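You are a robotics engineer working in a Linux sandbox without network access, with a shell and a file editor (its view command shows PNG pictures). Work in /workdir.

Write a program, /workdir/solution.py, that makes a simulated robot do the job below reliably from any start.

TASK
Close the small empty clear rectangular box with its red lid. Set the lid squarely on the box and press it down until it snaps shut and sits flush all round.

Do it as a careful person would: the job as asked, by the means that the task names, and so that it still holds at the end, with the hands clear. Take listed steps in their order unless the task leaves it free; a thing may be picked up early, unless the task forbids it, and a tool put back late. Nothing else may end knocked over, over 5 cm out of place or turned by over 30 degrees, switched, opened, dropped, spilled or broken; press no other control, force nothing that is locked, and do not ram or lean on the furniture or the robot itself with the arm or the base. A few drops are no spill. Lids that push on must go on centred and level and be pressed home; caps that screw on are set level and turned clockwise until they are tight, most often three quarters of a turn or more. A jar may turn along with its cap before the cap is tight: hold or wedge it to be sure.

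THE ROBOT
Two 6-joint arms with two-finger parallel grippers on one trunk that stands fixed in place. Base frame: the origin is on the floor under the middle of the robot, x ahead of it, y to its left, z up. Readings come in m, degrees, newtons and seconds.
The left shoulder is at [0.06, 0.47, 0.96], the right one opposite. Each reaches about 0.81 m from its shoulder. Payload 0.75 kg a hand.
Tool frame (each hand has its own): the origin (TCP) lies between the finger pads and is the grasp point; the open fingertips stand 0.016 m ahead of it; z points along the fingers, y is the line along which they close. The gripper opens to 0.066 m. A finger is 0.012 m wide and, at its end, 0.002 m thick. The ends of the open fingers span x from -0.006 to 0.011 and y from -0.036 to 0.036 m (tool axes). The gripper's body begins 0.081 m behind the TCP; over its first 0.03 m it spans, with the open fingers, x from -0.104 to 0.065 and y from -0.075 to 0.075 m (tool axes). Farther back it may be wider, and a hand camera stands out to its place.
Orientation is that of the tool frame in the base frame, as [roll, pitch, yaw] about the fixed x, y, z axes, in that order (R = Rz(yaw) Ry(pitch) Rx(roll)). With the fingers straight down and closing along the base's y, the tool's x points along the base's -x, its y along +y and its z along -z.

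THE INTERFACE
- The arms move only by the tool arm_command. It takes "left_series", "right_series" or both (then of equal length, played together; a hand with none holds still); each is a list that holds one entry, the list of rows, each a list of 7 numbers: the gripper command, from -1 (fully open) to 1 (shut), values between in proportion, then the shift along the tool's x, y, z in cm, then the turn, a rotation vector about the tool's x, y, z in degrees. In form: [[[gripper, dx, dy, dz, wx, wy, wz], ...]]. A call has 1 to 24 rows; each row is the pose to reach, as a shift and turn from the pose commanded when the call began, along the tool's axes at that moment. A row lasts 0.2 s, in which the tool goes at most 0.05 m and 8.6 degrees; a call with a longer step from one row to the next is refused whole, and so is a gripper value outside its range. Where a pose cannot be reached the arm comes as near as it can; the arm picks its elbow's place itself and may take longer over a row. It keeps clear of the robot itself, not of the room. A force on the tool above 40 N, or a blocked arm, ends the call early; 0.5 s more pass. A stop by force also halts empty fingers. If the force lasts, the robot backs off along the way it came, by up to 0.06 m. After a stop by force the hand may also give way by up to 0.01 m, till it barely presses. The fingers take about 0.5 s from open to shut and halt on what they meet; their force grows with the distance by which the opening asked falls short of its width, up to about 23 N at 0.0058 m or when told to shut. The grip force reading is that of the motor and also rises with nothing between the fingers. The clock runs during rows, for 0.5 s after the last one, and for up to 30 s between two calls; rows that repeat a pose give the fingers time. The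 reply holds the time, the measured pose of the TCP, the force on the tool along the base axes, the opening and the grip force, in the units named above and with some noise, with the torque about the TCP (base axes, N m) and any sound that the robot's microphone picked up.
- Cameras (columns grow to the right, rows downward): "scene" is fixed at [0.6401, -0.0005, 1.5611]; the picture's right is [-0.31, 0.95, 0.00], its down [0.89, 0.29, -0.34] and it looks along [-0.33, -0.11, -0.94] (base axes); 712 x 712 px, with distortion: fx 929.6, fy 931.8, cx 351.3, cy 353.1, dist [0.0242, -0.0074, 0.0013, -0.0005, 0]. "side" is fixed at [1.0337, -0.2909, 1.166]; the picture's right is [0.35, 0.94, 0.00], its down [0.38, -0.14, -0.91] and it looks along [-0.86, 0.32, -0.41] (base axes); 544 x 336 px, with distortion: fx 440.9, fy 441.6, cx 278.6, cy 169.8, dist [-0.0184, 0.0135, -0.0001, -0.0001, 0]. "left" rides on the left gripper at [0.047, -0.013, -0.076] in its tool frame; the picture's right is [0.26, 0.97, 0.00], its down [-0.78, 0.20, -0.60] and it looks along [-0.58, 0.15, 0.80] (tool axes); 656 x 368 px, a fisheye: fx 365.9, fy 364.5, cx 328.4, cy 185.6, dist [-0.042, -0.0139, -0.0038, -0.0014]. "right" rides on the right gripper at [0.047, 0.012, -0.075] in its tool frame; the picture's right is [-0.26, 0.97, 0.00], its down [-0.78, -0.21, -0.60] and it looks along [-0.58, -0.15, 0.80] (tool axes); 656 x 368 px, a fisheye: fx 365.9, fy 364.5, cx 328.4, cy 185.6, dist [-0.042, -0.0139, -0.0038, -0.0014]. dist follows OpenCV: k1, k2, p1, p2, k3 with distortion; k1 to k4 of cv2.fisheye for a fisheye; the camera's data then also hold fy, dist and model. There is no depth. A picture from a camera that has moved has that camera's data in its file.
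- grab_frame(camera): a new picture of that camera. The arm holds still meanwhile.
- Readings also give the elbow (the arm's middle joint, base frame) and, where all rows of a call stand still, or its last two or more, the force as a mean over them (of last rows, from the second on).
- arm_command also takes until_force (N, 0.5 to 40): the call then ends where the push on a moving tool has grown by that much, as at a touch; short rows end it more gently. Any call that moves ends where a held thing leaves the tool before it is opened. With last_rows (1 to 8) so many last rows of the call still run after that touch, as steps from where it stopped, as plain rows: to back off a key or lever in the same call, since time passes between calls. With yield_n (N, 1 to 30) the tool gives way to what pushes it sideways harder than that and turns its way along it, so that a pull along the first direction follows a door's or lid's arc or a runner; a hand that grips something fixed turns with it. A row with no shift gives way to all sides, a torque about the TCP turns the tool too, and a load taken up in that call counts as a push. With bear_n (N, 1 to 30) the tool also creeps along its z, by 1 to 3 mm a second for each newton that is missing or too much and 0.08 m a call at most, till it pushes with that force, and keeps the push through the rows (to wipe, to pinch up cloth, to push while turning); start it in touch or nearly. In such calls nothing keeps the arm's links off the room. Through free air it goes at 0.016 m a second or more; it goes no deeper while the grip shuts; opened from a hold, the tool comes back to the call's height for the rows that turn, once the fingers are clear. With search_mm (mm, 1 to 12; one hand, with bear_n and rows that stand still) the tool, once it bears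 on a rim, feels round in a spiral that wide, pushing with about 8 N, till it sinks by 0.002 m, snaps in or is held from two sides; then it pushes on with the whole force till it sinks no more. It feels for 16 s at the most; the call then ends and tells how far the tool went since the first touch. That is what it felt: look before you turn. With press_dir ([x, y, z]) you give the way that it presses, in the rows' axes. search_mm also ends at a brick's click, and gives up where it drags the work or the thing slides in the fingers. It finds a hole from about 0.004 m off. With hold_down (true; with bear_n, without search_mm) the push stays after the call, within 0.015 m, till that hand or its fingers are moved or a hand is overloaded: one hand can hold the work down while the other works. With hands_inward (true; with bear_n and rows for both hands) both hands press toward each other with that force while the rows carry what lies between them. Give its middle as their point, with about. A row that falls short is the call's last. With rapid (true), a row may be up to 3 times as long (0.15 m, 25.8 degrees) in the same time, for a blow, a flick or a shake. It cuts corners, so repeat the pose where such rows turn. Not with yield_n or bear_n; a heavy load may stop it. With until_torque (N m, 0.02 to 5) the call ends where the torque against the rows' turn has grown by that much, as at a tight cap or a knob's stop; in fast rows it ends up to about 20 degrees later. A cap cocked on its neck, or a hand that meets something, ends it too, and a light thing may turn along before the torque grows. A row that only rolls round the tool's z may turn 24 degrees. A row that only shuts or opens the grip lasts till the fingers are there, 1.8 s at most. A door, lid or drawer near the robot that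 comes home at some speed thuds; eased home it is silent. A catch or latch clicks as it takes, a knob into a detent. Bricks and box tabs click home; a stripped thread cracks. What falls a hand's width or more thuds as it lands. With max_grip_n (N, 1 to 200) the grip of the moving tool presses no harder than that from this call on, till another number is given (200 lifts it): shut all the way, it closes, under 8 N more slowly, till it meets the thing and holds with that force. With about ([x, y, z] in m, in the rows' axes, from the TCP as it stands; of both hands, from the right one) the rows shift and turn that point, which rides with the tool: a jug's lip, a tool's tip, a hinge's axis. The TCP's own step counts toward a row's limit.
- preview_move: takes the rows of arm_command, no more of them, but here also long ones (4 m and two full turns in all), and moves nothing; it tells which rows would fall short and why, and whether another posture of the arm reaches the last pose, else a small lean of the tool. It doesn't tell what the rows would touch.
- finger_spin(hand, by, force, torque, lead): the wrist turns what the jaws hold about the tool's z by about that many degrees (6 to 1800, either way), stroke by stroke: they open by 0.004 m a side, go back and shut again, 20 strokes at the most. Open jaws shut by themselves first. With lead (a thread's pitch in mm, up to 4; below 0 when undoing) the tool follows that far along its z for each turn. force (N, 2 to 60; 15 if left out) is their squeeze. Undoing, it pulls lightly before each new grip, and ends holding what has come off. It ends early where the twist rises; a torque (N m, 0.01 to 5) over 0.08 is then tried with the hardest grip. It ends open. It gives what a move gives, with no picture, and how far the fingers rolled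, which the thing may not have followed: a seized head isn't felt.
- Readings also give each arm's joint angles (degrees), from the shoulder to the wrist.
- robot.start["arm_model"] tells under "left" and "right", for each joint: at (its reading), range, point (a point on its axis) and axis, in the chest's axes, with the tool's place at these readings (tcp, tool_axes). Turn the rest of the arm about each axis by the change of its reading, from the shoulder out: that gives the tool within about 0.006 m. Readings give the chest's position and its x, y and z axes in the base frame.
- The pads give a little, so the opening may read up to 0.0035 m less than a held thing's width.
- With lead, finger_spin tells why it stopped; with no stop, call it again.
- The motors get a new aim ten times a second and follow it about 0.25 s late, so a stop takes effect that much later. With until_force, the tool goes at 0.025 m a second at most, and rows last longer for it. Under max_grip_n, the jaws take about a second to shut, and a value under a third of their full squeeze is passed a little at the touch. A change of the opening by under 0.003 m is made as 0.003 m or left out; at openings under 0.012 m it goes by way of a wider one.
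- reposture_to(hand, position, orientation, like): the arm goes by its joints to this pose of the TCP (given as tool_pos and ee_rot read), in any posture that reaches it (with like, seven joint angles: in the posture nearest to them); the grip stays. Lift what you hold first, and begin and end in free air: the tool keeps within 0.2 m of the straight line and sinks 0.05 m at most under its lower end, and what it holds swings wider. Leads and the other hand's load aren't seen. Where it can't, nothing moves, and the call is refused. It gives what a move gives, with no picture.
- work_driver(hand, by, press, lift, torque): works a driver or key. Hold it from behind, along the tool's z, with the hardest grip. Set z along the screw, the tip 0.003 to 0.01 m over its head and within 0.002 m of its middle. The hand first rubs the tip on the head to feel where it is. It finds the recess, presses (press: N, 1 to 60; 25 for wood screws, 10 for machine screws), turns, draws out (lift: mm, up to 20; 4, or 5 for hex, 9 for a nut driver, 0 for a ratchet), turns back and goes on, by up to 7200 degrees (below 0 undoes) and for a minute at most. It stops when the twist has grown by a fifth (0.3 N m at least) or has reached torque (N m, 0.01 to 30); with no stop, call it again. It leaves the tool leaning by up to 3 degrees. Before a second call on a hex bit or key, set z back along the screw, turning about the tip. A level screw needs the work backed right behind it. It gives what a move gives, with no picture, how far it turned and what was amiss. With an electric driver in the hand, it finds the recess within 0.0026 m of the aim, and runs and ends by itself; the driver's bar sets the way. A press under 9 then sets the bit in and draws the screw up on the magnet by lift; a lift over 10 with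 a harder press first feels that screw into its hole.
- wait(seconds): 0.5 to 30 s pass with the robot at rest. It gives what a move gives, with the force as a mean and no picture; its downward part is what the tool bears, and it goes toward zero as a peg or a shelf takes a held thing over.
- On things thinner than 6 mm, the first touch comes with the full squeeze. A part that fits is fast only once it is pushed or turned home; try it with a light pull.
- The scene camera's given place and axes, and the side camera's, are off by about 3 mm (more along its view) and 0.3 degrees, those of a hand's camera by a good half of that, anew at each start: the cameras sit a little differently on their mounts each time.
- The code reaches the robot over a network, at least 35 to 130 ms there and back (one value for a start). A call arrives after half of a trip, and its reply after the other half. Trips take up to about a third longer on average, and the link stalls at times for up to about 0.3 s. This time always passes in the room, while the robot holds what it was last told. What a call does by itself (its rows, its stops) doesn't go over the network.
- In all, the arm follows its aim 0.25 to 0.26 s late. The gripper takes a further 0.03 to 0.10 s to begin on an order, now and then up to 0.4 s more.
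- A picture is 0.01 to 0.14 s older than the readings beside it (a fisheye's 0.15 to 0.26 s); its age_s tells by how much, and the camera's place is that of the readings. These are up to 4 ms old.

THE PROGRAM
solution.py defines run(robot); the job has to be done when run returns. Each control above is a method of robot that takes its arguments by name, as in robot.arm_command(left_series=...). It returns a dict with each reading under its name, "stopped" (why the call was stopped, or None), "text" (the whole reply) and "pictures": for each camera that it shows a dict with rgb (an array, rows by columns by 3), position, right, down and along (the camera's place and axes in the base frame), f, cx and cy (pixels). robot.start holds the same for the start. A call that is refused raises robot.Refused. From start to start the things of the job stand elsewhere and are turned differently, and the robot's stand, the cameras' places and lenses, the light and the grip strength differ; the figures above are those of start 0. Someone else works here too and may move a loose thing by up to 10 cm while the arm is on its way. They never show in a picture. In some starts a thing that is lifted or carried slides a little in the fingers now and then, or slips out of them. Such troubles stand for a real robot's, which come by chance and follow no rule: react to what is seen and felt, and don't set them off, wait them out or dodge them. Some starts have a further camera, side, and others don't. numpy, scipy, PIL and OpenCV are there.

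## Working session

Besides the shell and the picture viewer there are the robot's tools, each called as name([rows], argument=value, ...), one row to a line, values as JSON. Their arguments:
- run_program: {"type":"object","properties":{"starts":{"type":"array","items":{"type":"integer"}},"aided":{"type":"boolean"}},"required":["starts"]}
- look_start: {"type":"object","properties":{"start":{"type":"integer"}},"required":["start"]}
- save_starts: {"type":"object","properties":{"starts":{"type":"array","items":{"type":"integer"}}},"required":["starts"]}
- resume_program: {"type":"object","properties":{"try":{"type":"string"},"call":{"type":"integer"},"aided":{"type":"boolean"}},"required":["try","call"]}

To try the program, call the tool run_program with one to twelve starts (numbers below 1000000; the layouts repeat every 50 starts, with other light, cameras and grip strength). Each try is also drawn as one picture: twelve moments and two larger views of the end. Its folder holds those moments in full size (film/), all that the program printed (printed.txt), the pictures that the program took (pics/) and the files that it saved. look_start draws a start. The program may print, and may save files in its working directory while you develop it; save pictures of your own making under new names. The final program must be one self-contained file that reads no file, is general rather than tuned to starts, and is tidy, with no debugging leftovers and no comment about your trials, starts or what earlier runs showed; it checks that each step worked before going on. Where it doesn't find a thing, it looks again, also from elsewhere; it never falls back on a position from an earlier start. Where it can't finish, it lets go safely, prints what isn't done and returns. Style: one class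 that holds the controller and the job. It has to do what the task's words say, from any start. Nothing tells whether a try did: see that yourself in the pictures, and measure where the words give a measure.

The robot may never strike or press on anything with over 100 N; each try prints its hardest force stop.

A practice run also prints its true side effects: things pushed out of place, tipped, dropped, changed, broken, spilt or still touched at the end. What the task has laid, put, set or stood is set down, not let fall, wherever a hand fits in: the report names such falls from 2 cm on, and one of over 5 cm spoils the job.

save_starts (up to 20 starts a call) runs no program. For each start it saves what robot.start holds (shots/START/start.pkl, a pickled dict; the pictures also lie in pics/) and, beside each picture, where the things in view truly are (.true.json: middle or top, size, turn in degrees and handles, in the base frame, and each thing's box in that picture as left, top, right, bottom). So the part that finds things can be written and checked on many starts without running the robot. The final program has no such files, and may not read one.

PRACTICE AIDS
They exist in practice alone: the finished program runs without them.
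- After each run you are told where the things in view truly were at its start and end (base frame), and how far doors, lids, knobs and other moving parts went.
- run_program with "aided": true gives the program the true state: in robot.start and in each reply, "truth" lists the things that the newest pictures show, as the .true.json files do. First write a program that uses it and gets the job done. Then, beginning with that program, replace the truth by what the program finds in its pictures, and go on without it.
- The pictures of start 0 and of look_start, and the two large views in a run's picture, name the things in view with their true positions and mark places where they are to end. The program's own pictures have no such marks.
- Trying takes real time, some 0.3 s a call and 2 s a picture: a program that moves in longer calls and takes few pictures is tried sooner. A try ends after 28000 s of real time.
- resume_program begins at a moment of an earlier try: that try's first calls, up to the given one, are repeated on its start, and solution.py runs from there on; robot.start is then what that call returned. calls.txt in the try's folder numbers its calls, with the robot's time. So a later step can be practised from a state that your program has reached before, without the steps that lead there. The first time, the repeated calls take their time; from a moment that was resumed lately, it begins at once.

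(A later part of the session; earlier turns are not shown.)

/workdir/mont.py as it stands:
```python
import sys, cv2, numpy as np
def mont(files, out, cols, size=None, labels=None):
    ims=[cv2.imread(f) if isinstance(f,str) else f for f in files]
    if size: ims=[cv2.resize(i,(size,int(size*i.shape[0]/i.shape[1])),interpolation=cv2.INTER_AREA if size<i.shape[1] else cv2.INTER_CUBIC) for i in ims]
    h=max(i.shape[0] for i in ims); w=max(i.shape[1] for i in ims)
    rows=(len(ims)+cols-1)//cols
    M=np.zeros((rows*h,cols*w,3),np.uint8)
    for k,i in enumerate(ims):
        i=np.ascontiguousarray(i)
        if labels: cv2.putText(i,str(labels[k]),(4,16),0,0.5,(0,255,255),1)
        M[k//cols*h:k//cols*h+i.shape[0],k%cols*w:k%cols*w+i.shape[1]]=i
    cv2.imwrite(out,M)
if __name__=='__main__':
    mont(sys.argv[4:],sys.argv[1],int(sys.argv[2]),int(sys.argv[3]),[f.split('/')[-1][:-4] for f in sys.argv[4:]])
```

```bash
            red=(red - green) / (red + green + 25), blue=np.log(blue + 20), light=rgb.max(2),
            focal=np.array([picture["f"], picture.get("fy", picture["f"])]), centre=np.array([picture["cx"], picture["cy"]]),
            dist=np.array(picture.get("dist", np.zeros(5)), float), fisheye=picture.get("model") == "fisheye")

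    @staticmethod
    def project(view, points):
        x, y, z = np.moveaxis(apply(inv(view.pose), points), -1, 0)
        d = view.dist
        if view.fisheye:
            radius = np.hypot(x, y) + 1e-12
            angle = np.minimum(np.arctan2(radius, z), 1.3)
            gain = angle * np.polyval([*d[::-1], 1], angle ** 2) / radius
            u, v = x * gain, y * gain
        else:
            x, y = np.clip([x, y] / np.maximum(z, 1e-3), -1, 1)
            square = x * x + y * y
            gain = np.polyval([d[4], d[1], d[0], 1], square) + 2 * (d[2] * y + d[3] * x)
            u, v = x * gain + d[3] * square, y * gain + d[2] * square
        return np.stack([u, v], -1) * view.focal + view.centre

    @staticmethod
    def sample(image, pixels):
        return cv2.remap(image, pixels.astype(np.float32), None, cv2.INTER_LINEAR, borderMode=cv2.BORDER_REPLICATE)

    @staticmethod
    def in_picture(view, pixels):
        return np.all((pixels > 4) & (pixels < np.array(view.red.shape[::-1]) - 5), axis=-1)

    # ---- Outlines: points as seen from an eye in the thing's frame, and the directions across them ----

    def make_lid(self):
        layers = [(0, 0)] + [(0.0035 * (1 - np.cos(a)), self.LID_HEIGHT - 0.0039 * (1 - np.sin(a)))
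                             for a in np.radians([0, 30, 60, 90])]
        body = [ring(*(np.array(self.LID) - inset * np.array([2, 2, 1])), z, 0.004)[0] for inset, z in layers]
        end, side = self.LID[0] / 2, self.TAB_WIDTH / 2
        tab = np.array(list(itertools.product((end - 0.002, end), (-side, side), (-self.TAB_DROP, 0.012))))
        return [np.vstack(body), tab, tab * [-1, 1, 1]]

    def lid_outline(self, eye):
        ahead = -unit(eye)
        right = unit(np.cross(ahead, [0.3, 0.5, 0.81]))

        def flat(points):
            return (points - eye) @ np.c_[right, np.cross(ahead, right)] / ((points - eye) @ ahead)[:, None]

        hulls = [ConvexHull(flat(part)) for part in self.lid_parts]
        points, normals = [], []
        for part, hull, spacing in zip(self.lid_parts, hulls, (0.004, 0.002, 0.002)):
            corners = part[hull.vertices]
            sides = np.roll(corners, -1, 0) - corners
            lengths = norm(np.cross(sides, unit(corners - eye)), axis=1)
            runs = np.r_[0, np.cumsum(lengths)]
            marks = np.arange(spacing / 2, runs[-1], spacing)
            k = np.searchsorted(runs, marks) - 1
            point = corners[k] + sides[k] * ((marks - runs[k]) / lengths[k])[:, None]
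            normal = unit(np.cross(sides[k], point - eye))
            normal *= np.sign(np.sum(normal * (point - part.mean(0)), 1))[:, None]
            beside = np.c_[flat(point + 0.0005 * normal), np.ones(len(point))]
            free = np.all([(beside @ other.equations.T).max(1) > 0 for other in hulls], 0)
            points.append(point[free])
            normals.append(normal[free])
        return np.vstack(points), np.vstack(normals)

    def box_outline(self, eye):
        points, out = ring(*self.RIM, self.RIM_HEIGHT, 0.003)
        return points, unit(np.cross(np.cross([0, 0, 1], out), points - eye))

    def finger_outline(self, eye):
        points, normals = [], []
        for side in (1, -1):
            front, rear = (corner + [0, 0.033 * side, 0] for corner in (self.TIP_FRONT, self.TIP_REAR))
            for start, edge in ((front, [-0.0036, 0, -0.02]), (front, rear - front), (rear, [0.0047, 0.0064 * side, -0.02])):
                normal = unit(np.cross(edge, start - eye))
                normal *= np.sign(normal @ (start - (front + rear) / 2 + [0, 0, 0.01]))
                points.append(start + np.outer(np.linspace(0.15, 0.85, 8), edge))
                normals.append(np.tile(normal, (8, 1)))
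        return np.vstack(points), np.vstack(normals)

    # ---- Edge finders: read(image, d) gives the picture d pixels across each outline point ----

    @staticmethod
    def peak(scores, offsets):
        k = np.clip(scores.argmax(1), 1, len(offsets) - 2)
        before, best, after = (scores[np.arange(len(k)), k + i] for i in (-1, 0, 1))
        fine = np.clip(0.5 * (after - before) / np.maximum(2 * best - before - after, 1e-6), -1, 1)
        return offsets[k] + fine * (offsets[1] - offsets[0]), best

    def red_edges(self, view, read, offsets, scale):
        inner, inside, outside, outer = (read(view.red, offsets + d) for d in (-3, -2, 2, 3))
        scores = (inside - outside) * (inner > 0.13) * (outer < 0.16) * (1 - 0.3 * abs(offsets) / offsets[-1])
        rough, found = offsets[scores.argmax(1)], scores.max(1) > 0.06
        colours = read(view.rgb, rough[:, None] + np.arange(-3, 3.1, 0.5))
        lid, beyond = colours[:, :2].mean(1, keepdims=True), colours[:, -2:].mean(1, keepdims=True)
        cover = np.sum((colours - beyond) * (lid - beyond), 2) / (np.sum((lid - beyond) ** 2, 2) + 1e-6)
        if found.any():  # A very dark neighbour is a part of the robot in front of the lid.
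            found &= beyond.max((1, 2)) > 0.4 * np.median(lid[found, 0, 0])
        return rough + (np.clip(cover, -0.1, 1.1).sum(1) - 6.5) / 2, found

    def bead_edges(self, view, read, offsets, scale):
        half = 1000 * self.BEAD * scale[:, None]
        blur = np.maximum(1, 0.3 * half)
        falls = [read(view.blue, offsets + side * (half - blur)) - read(view.blue, offsets + side * (half + blur))
                 for side in (1, -1)]
        offset, best = self.peak(np.sqrt(np.prod(np.maximum(falls, 0) + 0.01, 0)), offsets)
        return offset, best > 0.03

    def dark_edges(self, view, read, offsets, scale):
        deep, inside, outside = (read(view.light, offsets + d) for d in (-4, -1.5, 1.5))
        darkest = inside.min(1, keepdims=True)
        offset, best = self.peak((outside - inside) / (darkest + 20) * np.minimum(1, (darkest + 40) / (deep + 1)), offsets)
        return offset, best > 0.25

    # ---- Finding things ----

    def fit(self, view, guess, outline, edges, reaches, slack):
        """Pull an outline onto the edges within so many pixels of it.

        slack is how far off the guess may be, as (mm, degrees) or for all six freedoms. Returns the pose,
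        its information matrix and the share of the outline that lies on edges.
        """
        place, prior = guess, np.diag(np.repeat(slack, 6 // len(slack)) ** -2.0)
        for reach in reaches:
            points, normals = outline(apply(inv(place), view.pose[:3, 3]))
            points, normals = apply(place, points), normals @ place[:3, :3].T
            pixels = self.project(view, points)
            across = self.project(view, points + normals / 1000) - pixels
            scale = norm(across, axis=1) + 1e-9
            across /= scale[:, None]

            def read(image, distance):
                return self.sample(image, pixels[:, None] + across[:, None] * distance[..., None])

            offset, found = edges(view, read, np.arange(-reach, reach + 0.1, 0.5), scale)
            found &= self.in_picture(view, pixels + across * offset[:, None])
            jacobian = np.c_[normals, np.radians(1000 * np.cross(points - place[:3, 3], normals))] * scale[:, None]
            step, spread = np.zeros(6), max(0.4, reach / 5)
            for patience in (4, 2, 1, 1):
                weights = found / (spread ** 2 + ((offset - jacobian @ step) / patience) ** 2) / 1.5
                information = jacobian.T @ (jacobian * weights[:, None])
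                step = np.linalg.solve(information + prior, jacobian.T @ (weights * offset) + prior @ between(place, guess))
            place = moved(place, step)
        share = np.mean(found & (abs(offset - jacobian @ step) < 1))
        return SimpleNamespace(pose=place, information=information, share=share)

    def fit_lid(self, view, guesses, reach=25, slack=(20, 10)):
        reaches = [r for r in (40, 25, 15, 8, 5) if r <= reach] + [3, 3]
        fits = [self.fit(view, guess, self.lid_outline, self.red_edges, reaches, slack) for guess in guesses]
        return max(fits, key=lambda fit: fit.share)

    def search(self, view, image, shape, height, band):
        """The best place for a level rounded rectangle that is bright in the image, or has a bright band for a rim."""
        cell, margin = 0.002, 45
        x, y = np.meshgrid(np.arange(0.1, 0.9, cell), np.arange(-0.55, 0.55, cell), indexing="ij")
        pixels = self.project(view, np.stack([x, y, np.full_like(x, height)], -1))
        plan, seen = self.sample(cv2.GaussianBlur(image, (0, 0), 0.8), pixels), self.in_picture(view, pixels)
        falls = []
        for angle in np.arange(24) * np.pi / 12:
            shift = np.float32([[1, 0, -2.5 * np.sin(angle)], [0, 1, -2.5 * np.cos(angle)]])
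            beside = cv2.warpAffine(plan, shift, plan.shape[::-1], borderMode=cv2.BORDER_REPLICATE)
            falls.append(np.tanh((plan - beside) / 0.05) * seen)
        if band:
            falls = [0.35 * a + 0.15 * b + 0.5 * np.minimum(a, b) for a, b in zip(falls, falls[12:] + falls[:12])]
        points, out = ring(*shape, 0, 0.007)
        rows, columns = np.array(plan.shape) - 2 * margin
        best = (-1, None)
        for yaw in range(0, 180, 3):
            turn = pose(turn=(0, 0, yaw))
            cells = np.round(apply(turn, points)[:, :2] / cell).astype(int) + margin
            ways = np.round((np.arctan2(out[:, 1], out[:, 0]) + np.radians(yaw)) * 12 / np.pi).astype(int) % 24
            scores = sum(falls[way][i:i + rows, j:j + columns] for (i, j), way in zip(cells, ways)) / len(points)
            if scores.max() > best[0]:
                at = tuple(np.array(np.unravel_index(scores.argmax(), scores.shape)) + margin)
                best = (scores.max(), pose((x[at], y[at], height)) @ turn)
        return best

    def find_lid(self, view):
        heights = np.arange(0.66, 0.87, 0.03) if self.table is None else self.table + np.array([0.02, 0.045, 0.07])
        shape = np.array(self.LID) - [0.005, 0.005, 0.0025]
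        _, place = max((self.search(view, np.clip(view.red, 0.12, 0.3), shape, height, False) for height in heights),
                       key=lambda found: found[0])
        place = raised(place, -self.LID_HEIGHT / 2)
        lid = self.fit_lid(view, [place], 15)
        if lid.share < 0.85:
            leans = [pose(turn=turn) for turn in ((0, 0, 0), (25, 0, 0), (-25, 0, 0), (0, 20, 0), (0, -20, 0))]
            lid = self.fit_lid(view, [place @ lean for lean in leans], 25, (30, 15))
        return lid.pose if lid.share > 0.5 else None

    def find_box(self, view):
        score, place = self.search(view, view.blue, self.RIM, self.table + self.SEAT_HEIGHT + self.RIM_HEIGHT, True)
        box = self.fit(view, raised(place, -self.RIM_HEIGHT), self.box_outline, self.bead_edges,
                       (8, 5, 3, 3), (10, 10, 3, 0.1, 0.1, 5))
        return box.pose if score > 0.4 and box.share > 0.6 else None

    def correct(self, arm, *sightings):
        """Put the tool's pose right. Each sighting is (pose by the readings, true pose, information)."""
        tool = self.tool(arm)
        total, pull = np.diag(np.repeat([30.0, 8.0], 3) ** -2), np.zeros(6)
        for supposed, true, information in sightings:
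            lever = np.eye(6)
            lever[:3, 3:] = np.radians(1000 * np.cross(np.eye(3), supposed[:3, 3] - tool[:3, 3])).T
            total += lever.T @ information @ lever
            pull += lever.T @ information @ between(supposed, true)
        arm.bias = inv(self.read_pose(arm)) @ moved(tool, np.linalg.solve(total, pull))

    # ---- Planning ----

    def grasp(self, pitch, depth=0.0):
        """The tool's pose in the frame of a lid that it holds by the tab at -x.

        With no depth the fingers' rear corners are level with the tab's lower edge. Their front
        edges touch the skirt, and their front corners reach in under it.
        """
        turn = pose(turn=(0, -pitch, 0)) @ self.DOWN
        front, rear = apply(turn, [self.TIP_FRONT, self.TIP_REAR])
        below = self.TAB_DROP + depth - (front[2] - rear[2])
        corner = np.array([0.0006 - self.LID[0] / 2 + below * np.tan(np.radians(pitch - 10)), 0, -below])
        return pose(corner - front) @ turn

    def strain(self, arm, tools):
        """How awkward a series of tool poses is for an arm; infinite if it cannot follow them."""
        worst, angles = 0, None
        for tool in tools:
            angles = self.inverse(arm, tool, angles)
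            if angles is None or angles[4] < 3 or angles[2] < 30:
                return np.inf
            heel = apply(tool, [[0.065, y, -0.09] for y in (-0.04, 0.04)])[:, 0].min()
            excess = [(60 - angles[2]) / 15, (24 - angles[4]) / 7, (0.18 - heel) / 0.025,
                      *(20 - (arm.limits[:, 1] - angles)) / 8, *(20 - (angles - arm.limits[:, 0])) / 8]
            worst = max(worst, np.sum(np.maximum(excess, 0) ** 2))
        return worst

    def carried(self, lid):
        """The level pose at carrying height over a pose of the lid."""
        heading = np.degrees(np.arctan2(lid[1, 0], lid[0, 0]))
        return pose((*lid[:2, 3], self.box[2, 3] + self.CARRY), (0, 0, heading))

    def leg(self, arm, grasp, start, end):
        """The strain of carrying the lid from one pose to another."""
        first, step = self.carried(start), between(self.carried(start), self.carried(end))
        way = [end] + [moved(first, step * part) for part in (1, 0.66, 0.33, 0)] + [start]
        return self.strain(arm, [lid @ grasp for lid in way]) + (step[5] / 150) ** 2

    def plan(self, arm, grasp, lid):
        """The cheapest way to the box with this hold: (cost, next pose of the lid, taker, taker's pitch)."""
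        seats = (self.box, self.box @ self.ABOUT_FACE)
        options = [(self.leg(arm, grasp, lid, seat), seat, None, None) for seat in seats]
        if min(option[0] for option in options) > 3:
            other = self.arms[arm is self.arms[0]]
            for part, heading in itertools.product((0.3, 0.6, 0.9), range(0, 360, 20)):
                meeting = self.carried(pose(lid[:3, 3] + part * (self.box - lid)[:3, 3], (0, 0, heading)))
                first = self.leg(arm, grasp, lid, meeting)
                for seat, pitch in itertools.product(seats, self.PITCHES if first < 6 else ()):
                    second = self.leg(other, self.grasp(pitch), meeting @ self.ABOUT_FACE, seat)
                    options.append((3 + first + second + self.pitch_cost(pitch), meeting, other, pitch))
        return min(options, key=lambda option: option[0])

    @staticmethod
    def pitch_cost(pitch):
        return ((pitch - 24) / 10) ** 2

    def plan_pick(self):
        """The arm, the lid's pose with the tab to take at -x, and the pitch of the fingers."""
        options = []
        for arm, lid, pitch in itertools.product(self.arms, (self.lid, self.lid @ self.ABOUT_FACE), self.PITCHES):
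            cost = self.strain(arm, [lid @ self.grasp(pitch)]) + self.pitch_cost(pitch)
            if cost < np.inf:
                options.append((cost + self.plan(arm, self.grasp(pitch), lid)[0], arm, lid, pitch))
        if not options or min(option[0] for option in options) == np.inf:
            raise RuntimeError("no hand can bring the lid to the box")
        return min(options, key=lambda option: option[0])[1:]

    # ---- The job ----

    def survey(self):
        for arm in self.arms:
            self.park(arm)
        view = self.look("scene")
        self.lid = self.find_lid(view)
        if self.lid is None:
            raise RuntimeError("the lid is not to be seen")
        if self.table is None:
            self.table = self.lid[2, 3] - self.TAB_DROP
        if self.lid[2, 3] < self.table + 0.02:
            heading = np.degrees(np.arctan2(self.lid[1, 0], self.lid[0, 0]))
            self.lid = self.spot = pose(self.lid[:3, 3], (0, 0, heading))
        box = self.find_box(view)
        if box is not None:
            self.box = box
        if self.box is None:
            raise RuntimeError("the box is not to be seen")

    def sight_lid(self, arm, lid, wide=False):
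        """Look at the lid from a hand, and correct that hand by it."""
        shifts = itertools.product((0, -0.03, 0.03), repeat=2) if wide else [(0, 0)]
        seen = self.fit_lid(self.look(arm.name), [lid @ pose((x, y, 0)) for x, y in shifts], 40 if wide else 25)
        error = between(seen.pose, lid)
        if seen.share < 0.35 or norm(error[:3]) > (50 if wide else 20) or norm(error[3:]) > 15:
            raise RuntimeError("the lid is not where it was")
        arm.bias = inv(self.read_pose(arm)) @ lid @ inv(seen.pose) @ self.tool(arm)

    def sight_held(self, arm, view):
        """Measure how the lid lies in the fingers."""
        seen = self.fit_lid(view, [self.tool(arm) @ arm.held], 15, (4, 4))
        if not self.holds_tab(arm) or seen.share < 0.25:
            raise RuntimeError("the lid is not firmly in the fingers")
        arm.held = inv(self.tool(arm)) @ seen.pose

    def take(self, arm, lid, pitch, depth, push):
        """Close in on a tab by sight and pinch it."""
        grasp = self.grasp(pitch, depth)

        def station(back, up):
            return lid @ pose((-back, 0, up)) @ grasp

        arm.grip = self.OPEN
        self.travel(arm, station(0.045, 0.07))
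        self.sight_lid(arm, lid, wide=True)
        self.settle(arm, station(0.02, 0.025), 4, 15)
        self.sight_lid(arm, lid)
        arm.grip = self.AJAR
        self.settle(arm, station(0.008, 0.004), 2)
        self.sight_lid(arm, lid)
        self.settle(arm, station(0.005, 0.0005), 1.2, 4, tries=3)
        self.move(arm, station(-push, 0), 3, learn=False)
        self.set_grip(arm, self.SHUT)
        arm.held = inv(grasp)
        self.sight_held(arm, self.look(arm.name))
        slip = between(inv(arm.held), grasp)
        if slip[0] > 2 or slip[2] < -3 - 1000 * depth:
            raise RuntimeError("the fingers have too little of the tab")
        self.holder = arm

    def pick(self):
        arm, lid, pitch = self.plan_pick()
        self.take(arm, lid, pitch, 0, 0.004)
        self.move(arm, raised(self.tool(arm), 0.015), 5)
        self.sight_held(arm, self.look(arm.name))
        self.move(arm, self.carried(self.tool(arm) @ arm.held), 12, arm.held)

    def carry(self, arm, goal):
        """Bring the lid to a pose at carrying height, and check that by the scene camera."""
        self.move(arm, goal, 15, arm.held)
        self.sight_held(arm, self.look(arm.name))
        lid = self.tool(arm) @ arm.held
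        guesses = [lid @ pose((x, y, 0)) for x, y in itertools.product((0, -0.025, 0.025), repeat=2)]
        seen = self.fit_lid(self.look("scene"), guesses, 25, (15, 3))
        if seen.share > 0.35:
            self.correct(arm, (lid, seen.pose, seen.information / 4))
        self.settle(arm, goal, 3, about=arm.held)

    def hand_over(self, giver, meeting, taker, pitch):
        self.carry(giver, meeting)
        self.take(taker, self.tool(giver) @ giver.held @ self.ABOUT_FACE, pitch, 0.003, 0.001)
        self.let_go(giver)
        self.park(giver)

    def let_go(self, arm):
        lid = self.tool(arm) @ arm.held
        self.set_grip(arm, self.OPEN)
        if self.holder is arm:
            self.holder = None
        arm.held = None
        self.move(arm, lid @ pose((-0.02, 0, 0.015)) @ inv(lid) @ self.tool(arm), 8)

    def align(self, arm):
        view = self.look(arm.name)
        self.sight_held(arm, view)
        lid = self.tool(arm) @ arm.held
        seen = self.fit_lid(self.look("scene"), [lid], 8, (5, 3))
        self.correct(arm, (lid, seen.pose, seen.information / 4))

    def put(self, arm, seat):
        self.carry(arm, self.carried(seat))
        for height in (0.04, 0.028):
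            self.settle(arm, raised(seat, height), 1.5, about=arm.held)
            self.align(arm)
        self.settle(arm, raised(seat, 0.024), 1.0, 4, arm.held)
        self.move(arm, raised(seat, 0.004), 3, arm.held, learn=False)
        self.let_go(arm)

    def press(self):
        options = [(self.strain(arm, [tool]), arm, tool) for arm in self.arms for tool in [self.pressing_pose(arm)]]
        _, arm, tool = min(options, key=lambda option: option[0])
        arm.grip = self.SHUT
        self.travel(arm, raised(tool, 0.04))
        self.move(arm, raised(tool, 0.01), 8)
        for depth in np.arange(0, 0.06, 0.004):
            self.move(arm, raised(tool, -depth), 20, learn=False)
            if self.snapped or self.reading[arm.name + "_wrist_force"][2] > 32:
                break
        self.move(arm, raised(tool, 0.04), 10)
        arm.grip = self.OPEN

    def pressing_pose(self, arm):
        reach = self.lid[:3, 3] - arm.points[1]
        turn = pose(turn=(0, 0, np.degrees(np.arctan2(reach[1], reach[0])))) @ pose(turn=(0, -20, 0)) @ self.DOWN
        return pose(apply(self.lid, (0, 0, self.LID_FLOOR))) @ turn @ pose(-self.TIP_REAR)

    def run(self):
        self.survey()
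        self.pick()
        while self.holder:
            arm = self.holder
            _, goal, taker, pitch = self.plan(arm, inv(arm.held), self.tool(arm) @ arm.held)
            if taker:
                self.hand_over(arm, goal, taker, pitch)
            else:
                self.put(arm, goal)
        self.survey()
        self.press()
        self.survey()


def run(robot):
    BoxCloser(robot).run()
E
cat > dev.py <<'E'
from core import *
import core, pickle, time, traceback
np.set_printoptions(precision=4,suppress=True,linewidth=200)
r1=lambda a:np.round(a,1)
def desc(T): return f"{np.round(T[:3,3],4)} rpy {r1(Rotation.from_matrix(T[:3,:3]).as_euler('xyz',degrees=True))}"
class Proxy:
    def __init__(s,robot): s._r=robot; s.n=0; s.truth=robot.start.get('truth')
    def __getattr__(s,k):
        a=getattr(s._r,k)
        if not callable(a) or k=='Refused': return a
        def f(**kw):
            s.n+=1; r=a(**kw)
            if r.get('truth'): s.truth=r['truth']
            for l in r['text'].split('\n'):
                if k=='arm_command' and not l.startswith(('time_s','left_','right_','chest','left joints','right joints')) and l.strip(): print('   !!',s.n,l)
            return r
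        return f
class Dev(BoxCloser):
    def __init__(s,robot): s.rec=[]; super().__init__(Proxy(robot))
    def tr(s):
        o=''
        for t in s.robot.truth or []:
            if t['name'] in ('lid','sample box'): o+=f" {t['name'][-3:]} {t['centre']} {t['yaw']} t{t['tilt']}"
        return o
    def look(s,cam):
        v=super().look(cam); v.name=cam; v.n=s.robot.n
        s.rec.append(dict(n=v.n,cam=cam,pose=v.pose,box=s.box,lid=s.lid,truth=s.robot.truth,held={a.name:s.tool(a)@a.held for a in s.arms if a.held is not None},stage=[f.name for f in traceback.extract_stack()[-4:-1]]))
        pickle.dump(s.rec,open('rec.pkl','wb')); return v
    def fit_lid(s,view,guesses,*a,**k):
        f=super().fit_lid(view,guesses,*a,**k)
        print(f'  [{view.n}] lid {view.name} share {f.share:.2f}',desc(f.pose),'d',r1(between(guesses[0],f.pose)),s.tr()); return f
    def find_box(s,view):
        b=super().find_box(view); print('  box',None if b is None else desc(b)); return b
    def follow(s,arm,postures,learn=True):
        try: super().follow(arm,postures,learn)
        finally:
            e=between(s.forward(arm,postures[-1])[0],s.read_pose(arm))
            print(f'    {s.robot.n} {arm.name[0]} err',r1(e),'q',np.round(s.joints(arm)),'F',s.reading[arm.name+'_wrist_force'],'gap',s.reading[arm.name+'_finger_gap'],'lag',np.round(arm.lag[:,:3].T.ravel(),2),s.tr() if not learn else '')
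    def plan_pick(s):
        t=time.time(); r=super().plan_pick(); print('  plan',r[0].name,desc(r[1]),r[2],round(time.time()-t,1),'s'); return r
    def sight_held(s,arm,view):
        try: super().sight_held(arm,view)
        finally:
            g=inv(arm.held); print('  held: tip front',r1(1000*apply(g,s.TIP_FRONT)),'rot',r1(between(s.DOWN,g)[3:]),'gap',s.reading[arm.name+'_finger_gap'])
for name in ('survey','pick','take','carry','hand_over','let_go','put','press','recover','check'):
    if hasattr(BoxCloser,name):
        def w(name):
            def f(s,*a,**k):
                print('==',name,'call',s.robot.n,'t',s.reading['time_s'],*[x.name if isinstance(x,SimpleNamespace) else desc(x) if isinstance(x,np.ndarray) and x.shape==(4,4) else x for x in a]); return getattr(BoxCloser,name)(s,*a,**k)
            return f
        setattr(Dev,name,w(name))
E
cat > solution.py <<'E'
import sys; sys.path.insert(0,'/workdir')
from dev import *
def run(robot):
    try: Dev(robot).run()
    except RuntimeError: traceback.print_exc(file=sys.stdout)
E
cat > t12.py <<'E'
from dev import *; from t5 import things
class R:
    Refused=Exception
    def __init__(s,d): s.start=d
for s in range(30):
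    d=pickle.load(open(f'shots/{s}/start.pkl','rb')); b=BoxCloser(R(d)); th=things(s)
    v=b.make_view(d['pictures']['scene']); t0=time.time(); lid=b.find_lid(v); t1=time.time()
    L=pose([*th['lid']['centre'][:2],0.73],[0,0,th['lid']['yaw']]); B=pose([*th['sample box']['centre'][:2],0.772],[0,0,th['sample box']['yaw']])
    b.table=0.72 if lid is None else lid[2,3]-0.01; box=b.find_box(v)
    b.lid,b.box=L,B; t2=time.time(); arm,l,pitch=b.plan_pick(); t3=time.time(); c,g,tk,p2=b.plan(arm,b.grasp(pitch),l)
    print(s,None if lid is None else r1(between(L,lid)[:3]),None if box is None else r1(between(B,box)[:3]),f'{t1-t0:.1f}s {t3-t2:.1f}s',arm.name,pitch,round(c,1),tk and (tk.name,p2,desc(g)))
E
python3 t12.py
```

```text
0 [-4.3  2.7 -8.7] [-3.6  4.8 -3. ] 1.7s 1.3s right 20 3.4 ('left', 26, '[ 0.5272 -0.051   0.827 ] rpy [  0.   0. 100.]')
1 [ 2.9 -0.6  2.2] [ 1.3 -0.   4.1] 1.7s 1.3s right 20 1.0 None
2 [ 3.4 -6.3  2.1] [ 3.4 -3.6  3.6] 1.8s 1.4s right 20 4.4 None
3 [-0.8 -4.2 -3.3] [-0.7 -3.8 -5. ] 1.8s 2.2s right 20 4.0 ('left', 26, '[ 0.4502 -0.0468  0.827 ] rpy [  0.   0. 100.]')
4 [ 9.8 -2.1 -5.6] [ 5.9 -1.3 -1.6] 1.9s 1.5s right 20 0.7 None
5 [2.4 2.9 2.8] [1.6 3.3 2.2] 1.7s 1.4s right 20 1.8 None
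6 [ 1.1  2.  -3.3] [-1.3  3.3 -1.5] 1.8s 1.9s right 20 4.0 ('left', 20, '[0.4472 0.0165 0.827 ] rpy [ 0.  0. 80.]')
7 [ 5.  -3.6 -2.8] [ 3.6 -1.3  4.7] 1.7s 1.2s right 20 0.5 None
8 [-4.2 -4.6 -0.8] [-7.5 -2.4  3.9] 1.9s 2.1s right 20 4.1 ('left', 20, '[0.4085 0.0048 0.827 ] rpy [  0.   0. 100.]')
9 None [-2.9 -0.3 -3.3] 1.7s 1.4s right 20 1.5 None
10 [-1.4  0.5 -7.1] [-4.9  3.  -2.7] 1.7s 1.4s right 20 1.6 None
11 [1.4 0.7 4.6] [1.3 1.8 5.2] 1.6s 0.2s right 20 0.2 None
12 [ 2.4 -1.3 -3.5] [-0.   0.2 -2.1] 1.5s 0.2s right 20 0.2 None
13 [ 3.2 -0.1 -2.7] [ 3.7 -0.9  0.3] 1.5s 0.2s right 20 0.1 None
14 [-5.9  3.6 -7.1] [-5.3  3.8 -4.3] 1.6s 3.3s right 20 5.5 ('left', 20, '[ 0.3458 -0.0454  0.827 ] rpy [ 0.  0. 80.]')
15 [-1.2 -5.  -7.7] [-3.  -3.8 -6.1] 1.5s 1.9s right 20 4.1 ('left', 20, '[0.4301 0.0453 0.827 ] rpy [  0.   0. 100.]')
16 [ 0.3 -0.8  0.7] [-0.1 -0.4  1.3] 1.6s 0.2s right 20 0.7 None
17 [-3.7 -2.9 -2.5] [-3.7 -0.9  1.1] 1.7s 2.0s right 20 6.1 ('left', 20, '[ 0.434 -0.015  0.827] rpy [ 0.  0. 80.]')
18 [ 0.5  1.3 -5.4] [ 0.4  2.8 -6. ] 1.9s 1.9s right 20 5.2 ('left', 20, '[0.4068 0.0696 0.827 ] rpy [  0.   0. 100.]')
19 [-5.3 -3.4 -4.8] [-2.9 -1.1 -2.9] 1.8s 1.4s right 20 3.6 ('left', 20, '[0.5054 0.0132 0.827 ] rpy [ 0.  0. 80.]')
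20 [-10.5  -3.2  -3.6] [-10.7  -3.7   0.3] 1.7s 2.0s right 20 4.1 ('left', 26, '[ 0.488  -0.0918  0.827 ] rpy [  0.   0. 120.]')
21 [-2.7 -0.8 -1.2] [-4.  -0.6 -0.2] 1.7s 1.3s right 20 1.0 None
22 [ 0.3 -1.9 -2.4] [-0.1  1.8  1. ] 1.8s 1.2s right 20 3.4 ('left', 26, '[ 0.4955 -0.0427  0.827 ] rpy [  0.   0. 100.]')
23 [-8.9  1.3 -3.8] [-6.2 -0.1  0.3] 1.8s 0.2s right 20 0.7 None
24 [0.1 0.3 0.5] [-0.8  1.2  3. ] 1.8s 0.5s right 20 0.0 None
25 [-1.  -3.  -1.4] [-1.8 -2.9 -1.6] 1.8s 1.2s right 20 0.4 None
26 [ 5.   1.5 -2.4] [ 3.9  3.1 -0.1] 1.6s 0.6s right 20 0.1 None
27 [-4.5 -3.5  6.9] [-2.5 -2.6 -0.4] 1.7s 0.2s right 20 1.7 None
28 [-2.1  0.   7.9] [-2.  -0.4  5.8] 1.8s 1.0s right 20 7.2 ('left', 20, '[ 0.4964 -0.0187  0.827 ] rpy [  0.   0. 100.]')
29 [ 6.3  2.4 -1.9] [ 2.5  2.2 -2.1] 1.6s 0.6s right 20 0.9 None
```

run_program(starts=[12,3], aided=true)

```text
start 12: the program ran to its end; ended at 25 s after 20 calls; force stops 0; side effects: sample box/cap is still touched; picture: runs/012_start12/film.png
truly, at the start (base frame, m): sample box middle [0.371, 0.052, 0.75], turned -78.0 degrees; lid middle [0.53, -0.106, 0.738], turned -135.0 degrees; kitchen scale tare button middle [0.728, -0.008, 0.739], slid to -0.0 (shut 0.0, open 0.002)
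truly, at the end (base frame, m): sample box middle [0.371, 0.052, 0.75], turned -78.0 degrees; lid middle [0.527, -0.109, 0.741], turned -135.0 degrees; storage box middle [0.494, 0.486, 0.788], turned -129.0 degrees; kitchen scale tare button middle [0.728, -0.008, 0.739], slid to -0.0 (shut 0.0, open 0.002); sanding block middle [0.824, -0.046, 0.735], turned -133.0 degrees; kitchen scale middle [0.75, 0.092, 0.729], turned -45.0 degrees; cord lock middle [0.45, 0.767, 0.73], turned -53.0 degrees; plastic dish middle [0.399, 0.794, 0.739], turned -135.0 degrees
truly, parts that move: kitchen scale tare button slides from 0 (shut) to 2 (open) mm: -0 at the start, -0 to -0 on the way, -0 at the end
d [0.53, -0.106, 0.738] -135.0 t0
    13 r err [ 1.5  1.2  0.8 -0.1 -0.1  0.1] q [ 35.  40.  99.   9.  22. -18.] F [-10.7, -8.0, 4.5] gap 0.0611 lag [-0.3  -0.02 -0.15  0.47  0.2   0.3 ] 
    14 r err [ 0.6  1.8  0.3  0.2 -0.1  0.1] q [ 35.  40.  99.  10.  21. -18.] F [6.9, 4.9, -1.2] gap 0.0611 lag [-0.3  -0.02 -0.24  0.47  0.2   0.52] 
    15 r err [-0.5 -1.1 -1.   0.1  0.3  0.1] q [ 35.  40.  99.  11.  22. -19.] F [5.2, 4.7, -2.7] gap 0.0611 lag [-0.09 -0.02 -0.32  0.47  0.2   0.44] 
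    16 r err [-2.2 -2.9 -0.4 -0.5  0.4  0.2] q [ 35.  41.  97.   9.  23. -17.] F [-15.2, -10.6, 10.0] gap 0.0611 lag [-0.09 -0.02 -0.32  0.47  0.2   0.44]  box [0.371, 0.052, 0.75] -78.0 t0 lid [0.53, -0.106, 0.738] -135.0 t0
  [18] lid right share 0.27 [ 0.5322 -0.1075  0.7273] rpy [ 0.   0.2 44.6] d [-0.3 -1.1  1.5  0.5 -0.2 -0.7]  box [0.371, 0.052, 0.75] -78.0 t0 lid [0.531, -0.106, 0.739] -135.0 t0
  held: tip front [-82.3  -0.5  -7.3] rot [ -0.1 -19.5   0.8] gap 0.049
    19 r err [ -4.   -2.8 -12.2  -0.6   1.1  -0.2] q [ 35.  40.  98.   8.  25. -16.] F [11.4, 7.7, -10.5] gap 0.049 lag [-0.09 -0.02 -1.7   0.47  0.2   0.38] 
  [20] lid right share 0.18 [ 0.529  -0.1094  0.7296] rpy [-0.1  0.6 44.6] d [ 0.8  1.3  1.4  0.3 -0.9  0.2]  box [0.371, 0.052, 0.75] -78.0 t0 lid [0.527, -0.109, 0.741] -135.0 t0
  held: tip front [-82.3  -0.5  -7.3] rot [ -0.1 -19.5   0.8] gap 0.049
Traceback (most recent call last):
  File "solution.py", line 4, in run
    try: Dev(robot).run()
         ~~~~~~~~~~~~~~^^
  File "/workdir/core.py", line 651, in run
    self.pick()
    ~~~~~~~~~^^
  File "/workdir/dev.py", line 49, in f
    print('==',name,'call',s.robot.n,'t',s.reading['time_s'],*[x.name if isinstance(x,SimpleNamespace) else desc(x) if isinstance(x,np.ndarray) and x.shape==(4,4) else x for x in a]); return getattr(BoxCloser,name)(s,*a,**k)
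                                                                                                                                                                                               ~~~~~~~~~~~~~~~~~~~~~~~^^^^^^^^^^
  File "/workdir/core.py", line 587, in pick
    self.sight_held(arm, self.look(arm.name))
    ~~~~~~~~~~~~~~~^^^^^^^^^^^^^^^^^^^^^^^^^^
  File "/workdir/dev.py", line 42, in sight_held
    try: super().sight_held(arm,view)
         ~~~~~~~~~~~~~~~~~~^^^^^^^^^^
  File "/workdir/core.py", line 555, in sight_held
    raise RuntimeError("the lid is not firmly in the fingers")
RuntimeError: the lid is not firmly in the fingers

start 3: the program ran to its end; ended at 30 s after 20 calls; force stops 0; side effects: none; picture: runs/012_start3/film.png
truly, at the start (base frame, m): sample box middle [0.397, 0.04, 0.75], turned -22.0 degrees; storage box middle [0.493, 0.416, 0.788], turned -129.0 degrees; lid middle [0.53, -0.177, 0.738], turned -135.0 degrees; kitchen scale middle [0.75, 0.021, 0.729], turned -45.0 degrees
truly, at the end (base frame, m): sample box middle [0.397, 0.04, 0.75], turned -22.0 degrees; lid middle [0.53, -0.178, 0.738], turned -134.0 degrees; storage box middle [0.493, 0.416, 0.788], turned -129.0 degrees; kitchen scale tare button middle [0.728, -0.078, 0.739], slid to -0.0 (shut 0.0, open 0.002); sanding block middle [0.824, -0.117, 0.735], turned -133.0 degrees; kitchen scale middle [0.75, 0.021, 0.729], turned -45.0 degrees; cord lock middle [0.449, 0.697, 0.73], turned -53.0 degrees; plastic dish middle [0.399, 0.724, 0.739], turned -135.0 degrees; burred cord lock middle [0.423, 0.72, 0.73], turned -87.0 degrees; rubber stamp middle [0.863, -0.191, 0.759], turned -135.0 degrees; cord lock middle [0.456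, 0.712, 0.73], turned -173.0 degrees; black cord lock plunger middle [0.356, 0.744, 0.73], slid to -0.0 (shut 0.0, open 0.003); cord lock without plunger middle [0.398, 0.741, 0.73], turned -95.0 degrees; cord lock middle [0.36, 0.75, 0.73], turned -125.0 degrees; cord lock middle [0.456, 0.728, 0.73], turned 5.0 degrees; cord lock middle [0.383, 0.755, 0.73], turned 15.0 degrees
truly, parts that move: black cord lock plunger slides from 0 (shut) to 3 (open) mm: -0 at the start, -0 to -0 on the way, -0 at the end; kitchen scale tare button slides from 0 (shut) to 2 (open) mm: -0 at the start, -0 to -0 on the way, -0 at the end
0.53, -0.177, 0.738] -135.0 t0
  [17] lid right share 0.36 [ 0.5302 -0.181   0.725 ] rpy [ 0.   0.2 46.2] d [-1.7  1.3  0.4 -0.2 -0.3  1.5]  box [0.397, 0.04, 0.75] -22.0 t0 lid [0.531, -0.176, 0.738] -134.0 t0
  held: tip front [-83.    0.1  -6.7] rot [  0.1 -19.9  -1.5] gap 0.0489
    18 r err [-2.8 -1.  -6.3 -0.1  0.4 -0. ] q [ 25.  34. 109.  24.  18. -38.] F [11.6, 4.6, -11.3] gap 0.0489 lag [-0.34 -0.06 -1.58  0.53 -0.1   0.27] 
  [19] lid right share 0.36 [ 0.5267 -0.1823  0.7337] rpy [ 0.3  0.7 45.7] d [-0.6 -0.2  0.5 -0.   0.2 -0.5]  box [0.397, 0.04, 0.75] -22.0 t0 lid [0.528, -0.178, 0.747] -134.0 t0
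  held: tip front [-82.4  -0.9  -7.5] rot [  0.1 -20.1  -1. ] gap 0.0489
   !! 20 stopped in row 5 (right hand): the held thing left the tool; the commanded pose is now the measured one
    20 r err [  2.   -0.  -33.2  -0.3   0.    0. ] q [ 25.  26. 109.  18.  25. -31.] F [0.7, -0.4, 1.4] gap 0.0 lag [-0.34 -0.06 -1.58  0.53 -0.1   0.27] 
Traceback (most recent call last):
  File "solution.py", line 4, in run
    try: Dev(robot).run()
         ~~~~~~~~~~~~~~^^
  File "/workdir/core.py", line 651, in run
    self.pick()
    ~~~~~~~~~^^
  File "/workdir/dev.py", line 49, in f
    print('==',name,'call',s.robot.n,'t',s.reading['time_s'],*[x.name if isinstance(x,SimpleNamespace) else desc(x) if isinstance(x,np.ndarray) and x.shape==(4,4) else x for x in a]); return getattr(BoxCloser,name)(s,*a,**k)
                                                                                                                                                                                               ~~~~~~~~~~~~~~~~~~~~~~~^^^^^^^^^^
  File "/workdir/core.py", line 588, in pick
    self.move(arm, self.carried(self.tool(arm) @ arm.held), 12, arm.held)
    ~~~~~~~~~^^^^^^^^^^^^^^^^^^^^^^^^^^^^^^^^^^^^^^^^^^^^^^^^^^^^^^^^^^^^
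  File "/workdir/core.py", line 189, in move
    self.follow(arm, postures[1:], learn)
    ~~~~~~~~~~~^^^^^^^^^^^^^^^^^^^^^^^^^^
  File "/workdir/dev.py", line 35, in follow
    try: super().follow(arm,postures,learn)
         ~~~~~~~~~~~~~~^^^^^^^^^^^^^^^^^^^^
  File "/workdir/core.py", line 174, in follow
    self.send(arm, aims + aims[-1:])
    ~~~~~~~~~^^^^^^^^^^^^^^^^^^^^^^^
  File "/workdir/core.py", line 164, in send
    raise RuntimeError(f"the {arm.name} arm was stopped: {self.reading['stopped']}")
RuntimeError: the right arm was stopped: stopped in row 5 (right hand): the held thing left the tool; the commanded pose is now the measured one
```

```bash
cd /workdir; cat runs/012_start3/printed.txt | cut -c1-220 | head -32; cat runs/012_start12/printed.txt | cut -c1-220 | head -22; python3 mont.py v/a.png 2 900 runs/012_start12/pics/0{12,18,20}_right.png runs/012_start3/pics/0{1[1-9]}_right.png runs/012_start3/pics/01[1-9]_right.png 2>&1 | tail -1;  ls runs/012_start*/pics
```

```text
== survey call 0 t 0.0
    1 r err [-1.  -0.9  0.6  1.  -0.7 -0.2] q [  3. -17. 115.   1.  81.   3.] F [12.7, 2.4, 4.8] gap 0.0659 lag [ 0.74  0.15 -0.88  0.7  -0.1  -0.04] 
    2 r err [-1.1 -1.1 -3.7  0.7  0.3 -0.2] q [  3. -16. 115.   1.  81.   3.] F [-8.7, -0.6, -5.7] gap 0.0659 lag [ 0.74  0.9  -0.88  0.64 -0.77 -0.04] 
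    3 l err [-0.7  1.   3.  -0.9 -0.8  0.1] q [  3. -17. 115.   1.  81.   3.] F [12.7, -1.3, 3.8] gap 0.0659 lag [ 0.68  0.15 -0.8   0.7  -0.1   0.35] 
    4 l err [-0.6  1.1 -0.8 -0.5 -0.1  0.1] q [  3. -16. 115.   0.  81.   3.] F [-5.3, 0.2, 0.1] gap 0.0659 lag [ 0.68  0.74 -0.8   0.89 -0.43  0.35] 
  [5] lid scene share 0.98 [ 0.53   -0.1816  0.7249] rpy [-1.5 -0.2 45.1] d [  8.   -5.6 -16.6  -0.9  -1.2   0.1]  box [0.397, 0.04, 0.75] -22.0 t0 lid [0.53, -0.177, 0.738] -135.0 t0
  box [0.3964 0.0362 0.7664] rpy [  0.    0.  157.6]
== pick call 5 t 7.6
  plan right [ 0.53   -0.1816  0.7249] rpy [ 0.   0.  45.1] 20 2.0 s
== take call 5 t 7.6 right [ 0.53   -0.1816  0.7249] rpy [ 0.   0.  45.1] 20 0 0.004
    6 r err [-1.   4.3  0.3 -0.   0.3  0.5] q [ 24.   6. 110.  10.  46. -27.] F [-12.3, -5.0, 0.3] gap 0.0659 lag [ 0.74  0.33 -0.88  0.37 -0.29 -0.04] 
    7 r err [ 0.3  8.   4.2  0.5 -0.4  1. ] q [ 25.  21. 118.  19.  23. -38.] F [2.7, 3.1, 6.5] gap 0.0659 lag [-0.07  0.33 -0.88  0.59 -0.29  0.57] 
  [8] lid right share 0.85 [ 0.5391 -0.185   0.7368] rpy [ 1.7 -1.7 41.8] d [ 9.  -3.4 11.9  2.4 -0.1 -3.3]  box [0.397, 0.04, 0.75] -22.0 t0 lid [0.53, -0.177, 0.738] -135.0 t0
    9 r err [-0.3  1.1 -0.2  0.   0.1 -0. ] q [ 24.  29. 114.  26.  18. -40.] F [-10.5, -4.2, 5.3] gap 0.0659 lag [-0.22  0.33 -0.88  0.53 -0.21  0.57] 
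  [10] lid right share 0.79 [ 0.5316 -0.1835  0.7254] rpy [-0.4 -0.  44.9] d [ 1.6 -1.9  0.5 -0.2 -0.3 -0.2]  box [0.397, 0.04, 0.75] -22.0 t0 lid [0.53, -0.177, 0.738] -135.0 t0
    11 r err [-2.6  2.5 -0.3 -0.   0.3  0.2] q [ 25.  34. 111.  26.  17. -40.] F [-10.4, -4.3, 7.4] gap 0.061 lag [-0.22 -0.06 -0.88  0.55 -0.26  0.57] 
    12 r err [-0.2  1.2 -0.4  0.1 -0.1  0. ] q [ 25.  34. 111.  27.  16. -41.] F [-9.2, -3.9, 6.5] gap 0.061 lag [-0.35 -0.06 -0.88  0.55 -0.27  0.57] 
  [13] lid right share 0.39 [ 0.5307 -0.1825  0.7248] rpy [-0.  -0.4 44.9] d [ 0.6 -0.9 -0.1  0.2 -0.3 -0.2]  box [0.397, 0.04, 0.75] -22.0 t0 lid [0.53, -0.177, 0.738] -135.0 t0
    14 r err [-0.1 -0.4 -0.  -0.2  0.3 -0. ] q [ 25.  35. 110.  27.  16. -41.] F [-12.1, -3.5, 7.3] gap 0.061 lag [-0.34 -0.06 -0.88  0.53 -0.1   0.57] 
    15 r err [-3.  -2.4  0.3  0.2  0.4 -0.6] q [ 25.  35. 109.  26.  17. -40.] F [-18.5, -12.2, 12.6] gap 0.0609 lag [-0.34 -0.06 -0.88  0.53 -0.1   0.57]  box [0.397, 0.04, 0.75] -22.0 t0 lid [0.53, -0.177, 0.738] -135.
  [17] lid right share 0.36 [ 0.5302 -0.181   0.725 ] rpy [ 0.   0.2 46.2] d [-1.7  1.3  0.4 -0.2 -0.3  1.5]  box [0.397, 0.04, 0.75] -22.0 t0 lid [0.531, -0.176, 0.738] -134.0 t0
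  held: tip front [-83.    0.1  -6.7] rot [  0.1 -19.9  -1.5] gap 0.0489
    18 r err [-2.8 -1.  -6.3 -0.1  0.4 -0. ] q [ 25.  34. 109.  24.  18. -38.] F [11.6, 4.6, -11.3] gap 0.0489 lag [-0.34 -0.06 -1.58  0.53 -0.1   0.27] 
  [19] lid right share 0.36 [ 0.5267 -0.1823  0.7337] rpy [ 0.3  0.7 45.7] d [-0.6 -0.2  0.5 -0.   0.2 -0.5]  box [0.397, 0.04, 0.75] -22.0 t0 lid [0.528, -0.178, 0.747] -134.0 t0
  held: tip front [-82.4  -0.9  -7.5] rot [  0.1 -20.1  -1. ] gap 0.0489
   !! 20 stopped in row 5 (right hand): the held thing left the tool; the commanded pose is now the measured one
    20 r err [  2.   -0.  -33.2  -0.3   0.    0. ] q [ 25.  26. 109.  18.  25. -31.] F [0.7, -0.4, 1.4] gap 0.0 lag [-0.34 -0.06 -1.58  0.53 -0.1   0.27] 
Traceback (most recent call last):
  File "solution.py", line 4, in run
    try: Dev(robot).run()
         ~~~~~~~~~~~~~~^^
  File "/workdir/core.py", line 651, in run
== survey call 0 t 0.0
    1 r err [-2.7 -0.8  1.4  0.8 -1.3 -0.2] q [  3. -18. 116.   1.  80.   3.] F [11.3, 1.8, 4.9] gap 0.066 lag [ 0.52  0.15 -0.15  0.7  -0.1  -0.55] 
    2 r err [-2.8 -1.9 -3.3  0.4  0.2 -0.2] q [  3. -16. 116.   0.  81.   3.] F [-9.1, -1.5, -4.8] gap 0.066 lag [ 0.52  0.82 -0.15  1.04 -1.05 -0.55] 
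    3 l err [-1.9  0.4  2.3 -0.8 -0.5 -0. ] q [  3. -17. 115.   1.  81.   3.] F [12.7, -2.6, 5.7] gap 0.066 lag [ 0.48  0.15 -0.8   0.7  -0.1   0.22] 
    4 l err [-0.1  0.8 -1.5 -0.5 -0.1 -0.1] q [  3. -16. 115.   1.  81.   3.] F [-5.6, 1.5, 0.1] gap 0.066 lag [ 0.48  0.69 -0.8   0.77 -0.45  0.22] 
  [5] lid scene share 1.00 [ 0.5321 -0.1074  0.7272] rpy [-1.  -0.5 45. ] d [  6.1  -1.4 -14.3  -0.4  -1.1  -0. ]  box [0.371, 0.052, 0.75] -78.0 t0
  box [0.371  0.0522 0.7701] rpy [  0.   -0.  102.6]
== pick call 5 t 7.1
  plan right [ 0.5321 -0.1074  0.7272] rpy [ 0.  0. 45.] 20 0.2 s
== take call 5 t 7.1 right [ 0.5321 -0.1074  0.7272] rpy [ 0.  0. 45.] 20 0 0.004
    6 r err [-1.4  5.3 -0.9 -0.1 -0.1  0.2] q [ 34.  12. 101.   5.  47. -13.] F [-10.7, -7.8, -1.6] gap 0.066 lag [ 0.52  0.06 -0.15  0.67 -0.69 -0.55] 
    7 r err [ 0.8  7.3  4.3  0.1 -0.6  0.7] q [ 35.  25. 109.   8.  26. -18.] F [1.6, 2.3, 6.2] gap 0.066 lag [-0.3   0.06 -0.15  0.75 -0.69  0.3 ] 
  [8] lid right share 0.94 [ 0.531  -0.1059  0.7291] rpy [ 0.5  0.3 44.6] d [-1.1  1.4  2.   0.1  0.6 -0.3]  box [0.371, 0.052, 0.75] -78.0 t0 lid [0.53, -0.106, 0.738] -135.0 t0
    9 r err [ 2.8  1.   1.   0.1 -0.2 -0. ] q [ 34.  35. 103.  10.  23. -18.] F [-9.4, -7.9, 4.8] gap 0.066 lag [-0.3   0.06 -0.15  0.58 -0.15  0.3 ] 
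  [10] lid right share 0.79 [ 0.532  -0.1079  0.7272] rpy [-0.3 -0.1 44.9] d [-0.2 -0.6  0.1 -0.1 -0.3 -0.1]  box [0.371, 0.052, 0.75] -78.0 t0 lid [0.53, -0.106, 0.738] -135.0 t0
    11 r err [-0.5  0.1 -0.4 -0.1 -0.1  0.2] q [ 35.  39. 100.   9.  22. -18.] F [-10.3, -7.2, 5.5] gap 0.0611 lag [-0.3  -0.02 -0.15  0.58 -0.26  0.3 ] 
  [12] lid right share 0.41 [ 0.5318 -0.1066  0.7277] rpy [ 0.1 -0.3 45. ] d [-0.3  0.8  0.5  0.3 -0.2  0. ]  box [0.371, 0.052, 0.75] -78.0 t0 lid [0.53, -0.106, 0.738] -135.0 t0
    13 r err [ 1.5  1.2  0.8 -0.1 -0.1  0.1] q [ 35.  40.  99.   9.  22. -18.] F [-10.7, -8.0, 4.5] gap 0.0611 lag [-0.3  -0.02 -0.15  0.47  0.2   0.3 ] 
    14 r err [ 0.6  1.8  0.3  0.2 -0.1  0.1] q [ 35.  40.  99.  10.  21. -18.] F [6.9, 4.9, -1.2] gap 0.0611 lag [-0.3  -0.02 -0.24  0.47  0.2   0.52] 
    15 r err [-0.5 -1.1 -1.   0.1  0.3  0.1] q [ 35.  40.  99.  11.  22. -19.] F [5.2, 4.7, -2.7] gap 0.0611 lag [-0.09 -0.02 -0.32  0.47  0.2   0.44] 
    16 r err [-2.2 -2.9 -0.4 -0.5  0.4  0.2] q [ 35.  41.  97.   9.  23. -17.] F [-15.2, -10.6, 10.0] gap 0.0611 lag [-0.09 -0.02 -0.32  0.47  0.2   0.44]  box [0.371, 0.052, 0.75] -78.0 t0 lid [0.53, -0.106, 0.738] -135
  [18] lid right share 0.27 [ 0.5322 -0.1075  0.7273] rpy [ 0.   0.2 44.6] d [-0.3 -1.1  1.5  0.5 -0.2 -0.7]  box [0.371, 0.052, 0.75] -78.0 t0 lid [0.531, -0.106, 0.739] -135.0 t0
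AttributeError: 'NoneType' object has no attribute 'shape'
runs/012_start12/pics:
000_left.json
000_left.png
000_right.json
000_right.png
000_scene.json
000_scene.png
000_side.json
000_side.png
006_scene.json
006_scene.png
010_right.json
010_right.png
012_right.json
012_right.png
014_right.json
014_right.png
021_right.json
021_right.png
024_right.json
024_right.png

runs/012_start3/pics:
000_left.json
000_left.png
000_right.json
000_right.png
000_scene.json
000_scene.png
000_side.json
000_side.png
006_scene.json
006_scene.png
010_right.json
010_right.png
012_right.json
012_right.png
016_right.json
016_right.png
021_right.json
021_right.png
023_right.json
023_right.png
```

```bash
cd /workdir; python3 mont.py v/a.png 2 900 runs/012_start12/pics/0{14,21,24}_right.png runs/012_start3/pics/0{16,21,23}_right.png; cat runs/012_start3/calls.txt | cut -c1-150 | head -30
```

```text
1 2.8 s arm_command
2 3.9 s arm_command
3 6.5 s arm_command
4 7.6 s arm_command
5 7.7 s grab_frame
6 13.9 s arm_command
7 16.0 s arm_command
8 16.1 s grab_frame
9 17.9 s arm_command
10 18.1 s grab_frame
11 19.6 s arm_command
12 20.6 s arm_command
13 20.7 s grab_frame
14 22.0 s arm_command
15 23.7 s arm_command
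16 25.5 s arm_command
17 25.6 s grab_frame
18 27.3 s arm_command
19 27.4 s grab_frame
20 29.6 s arm_command
```

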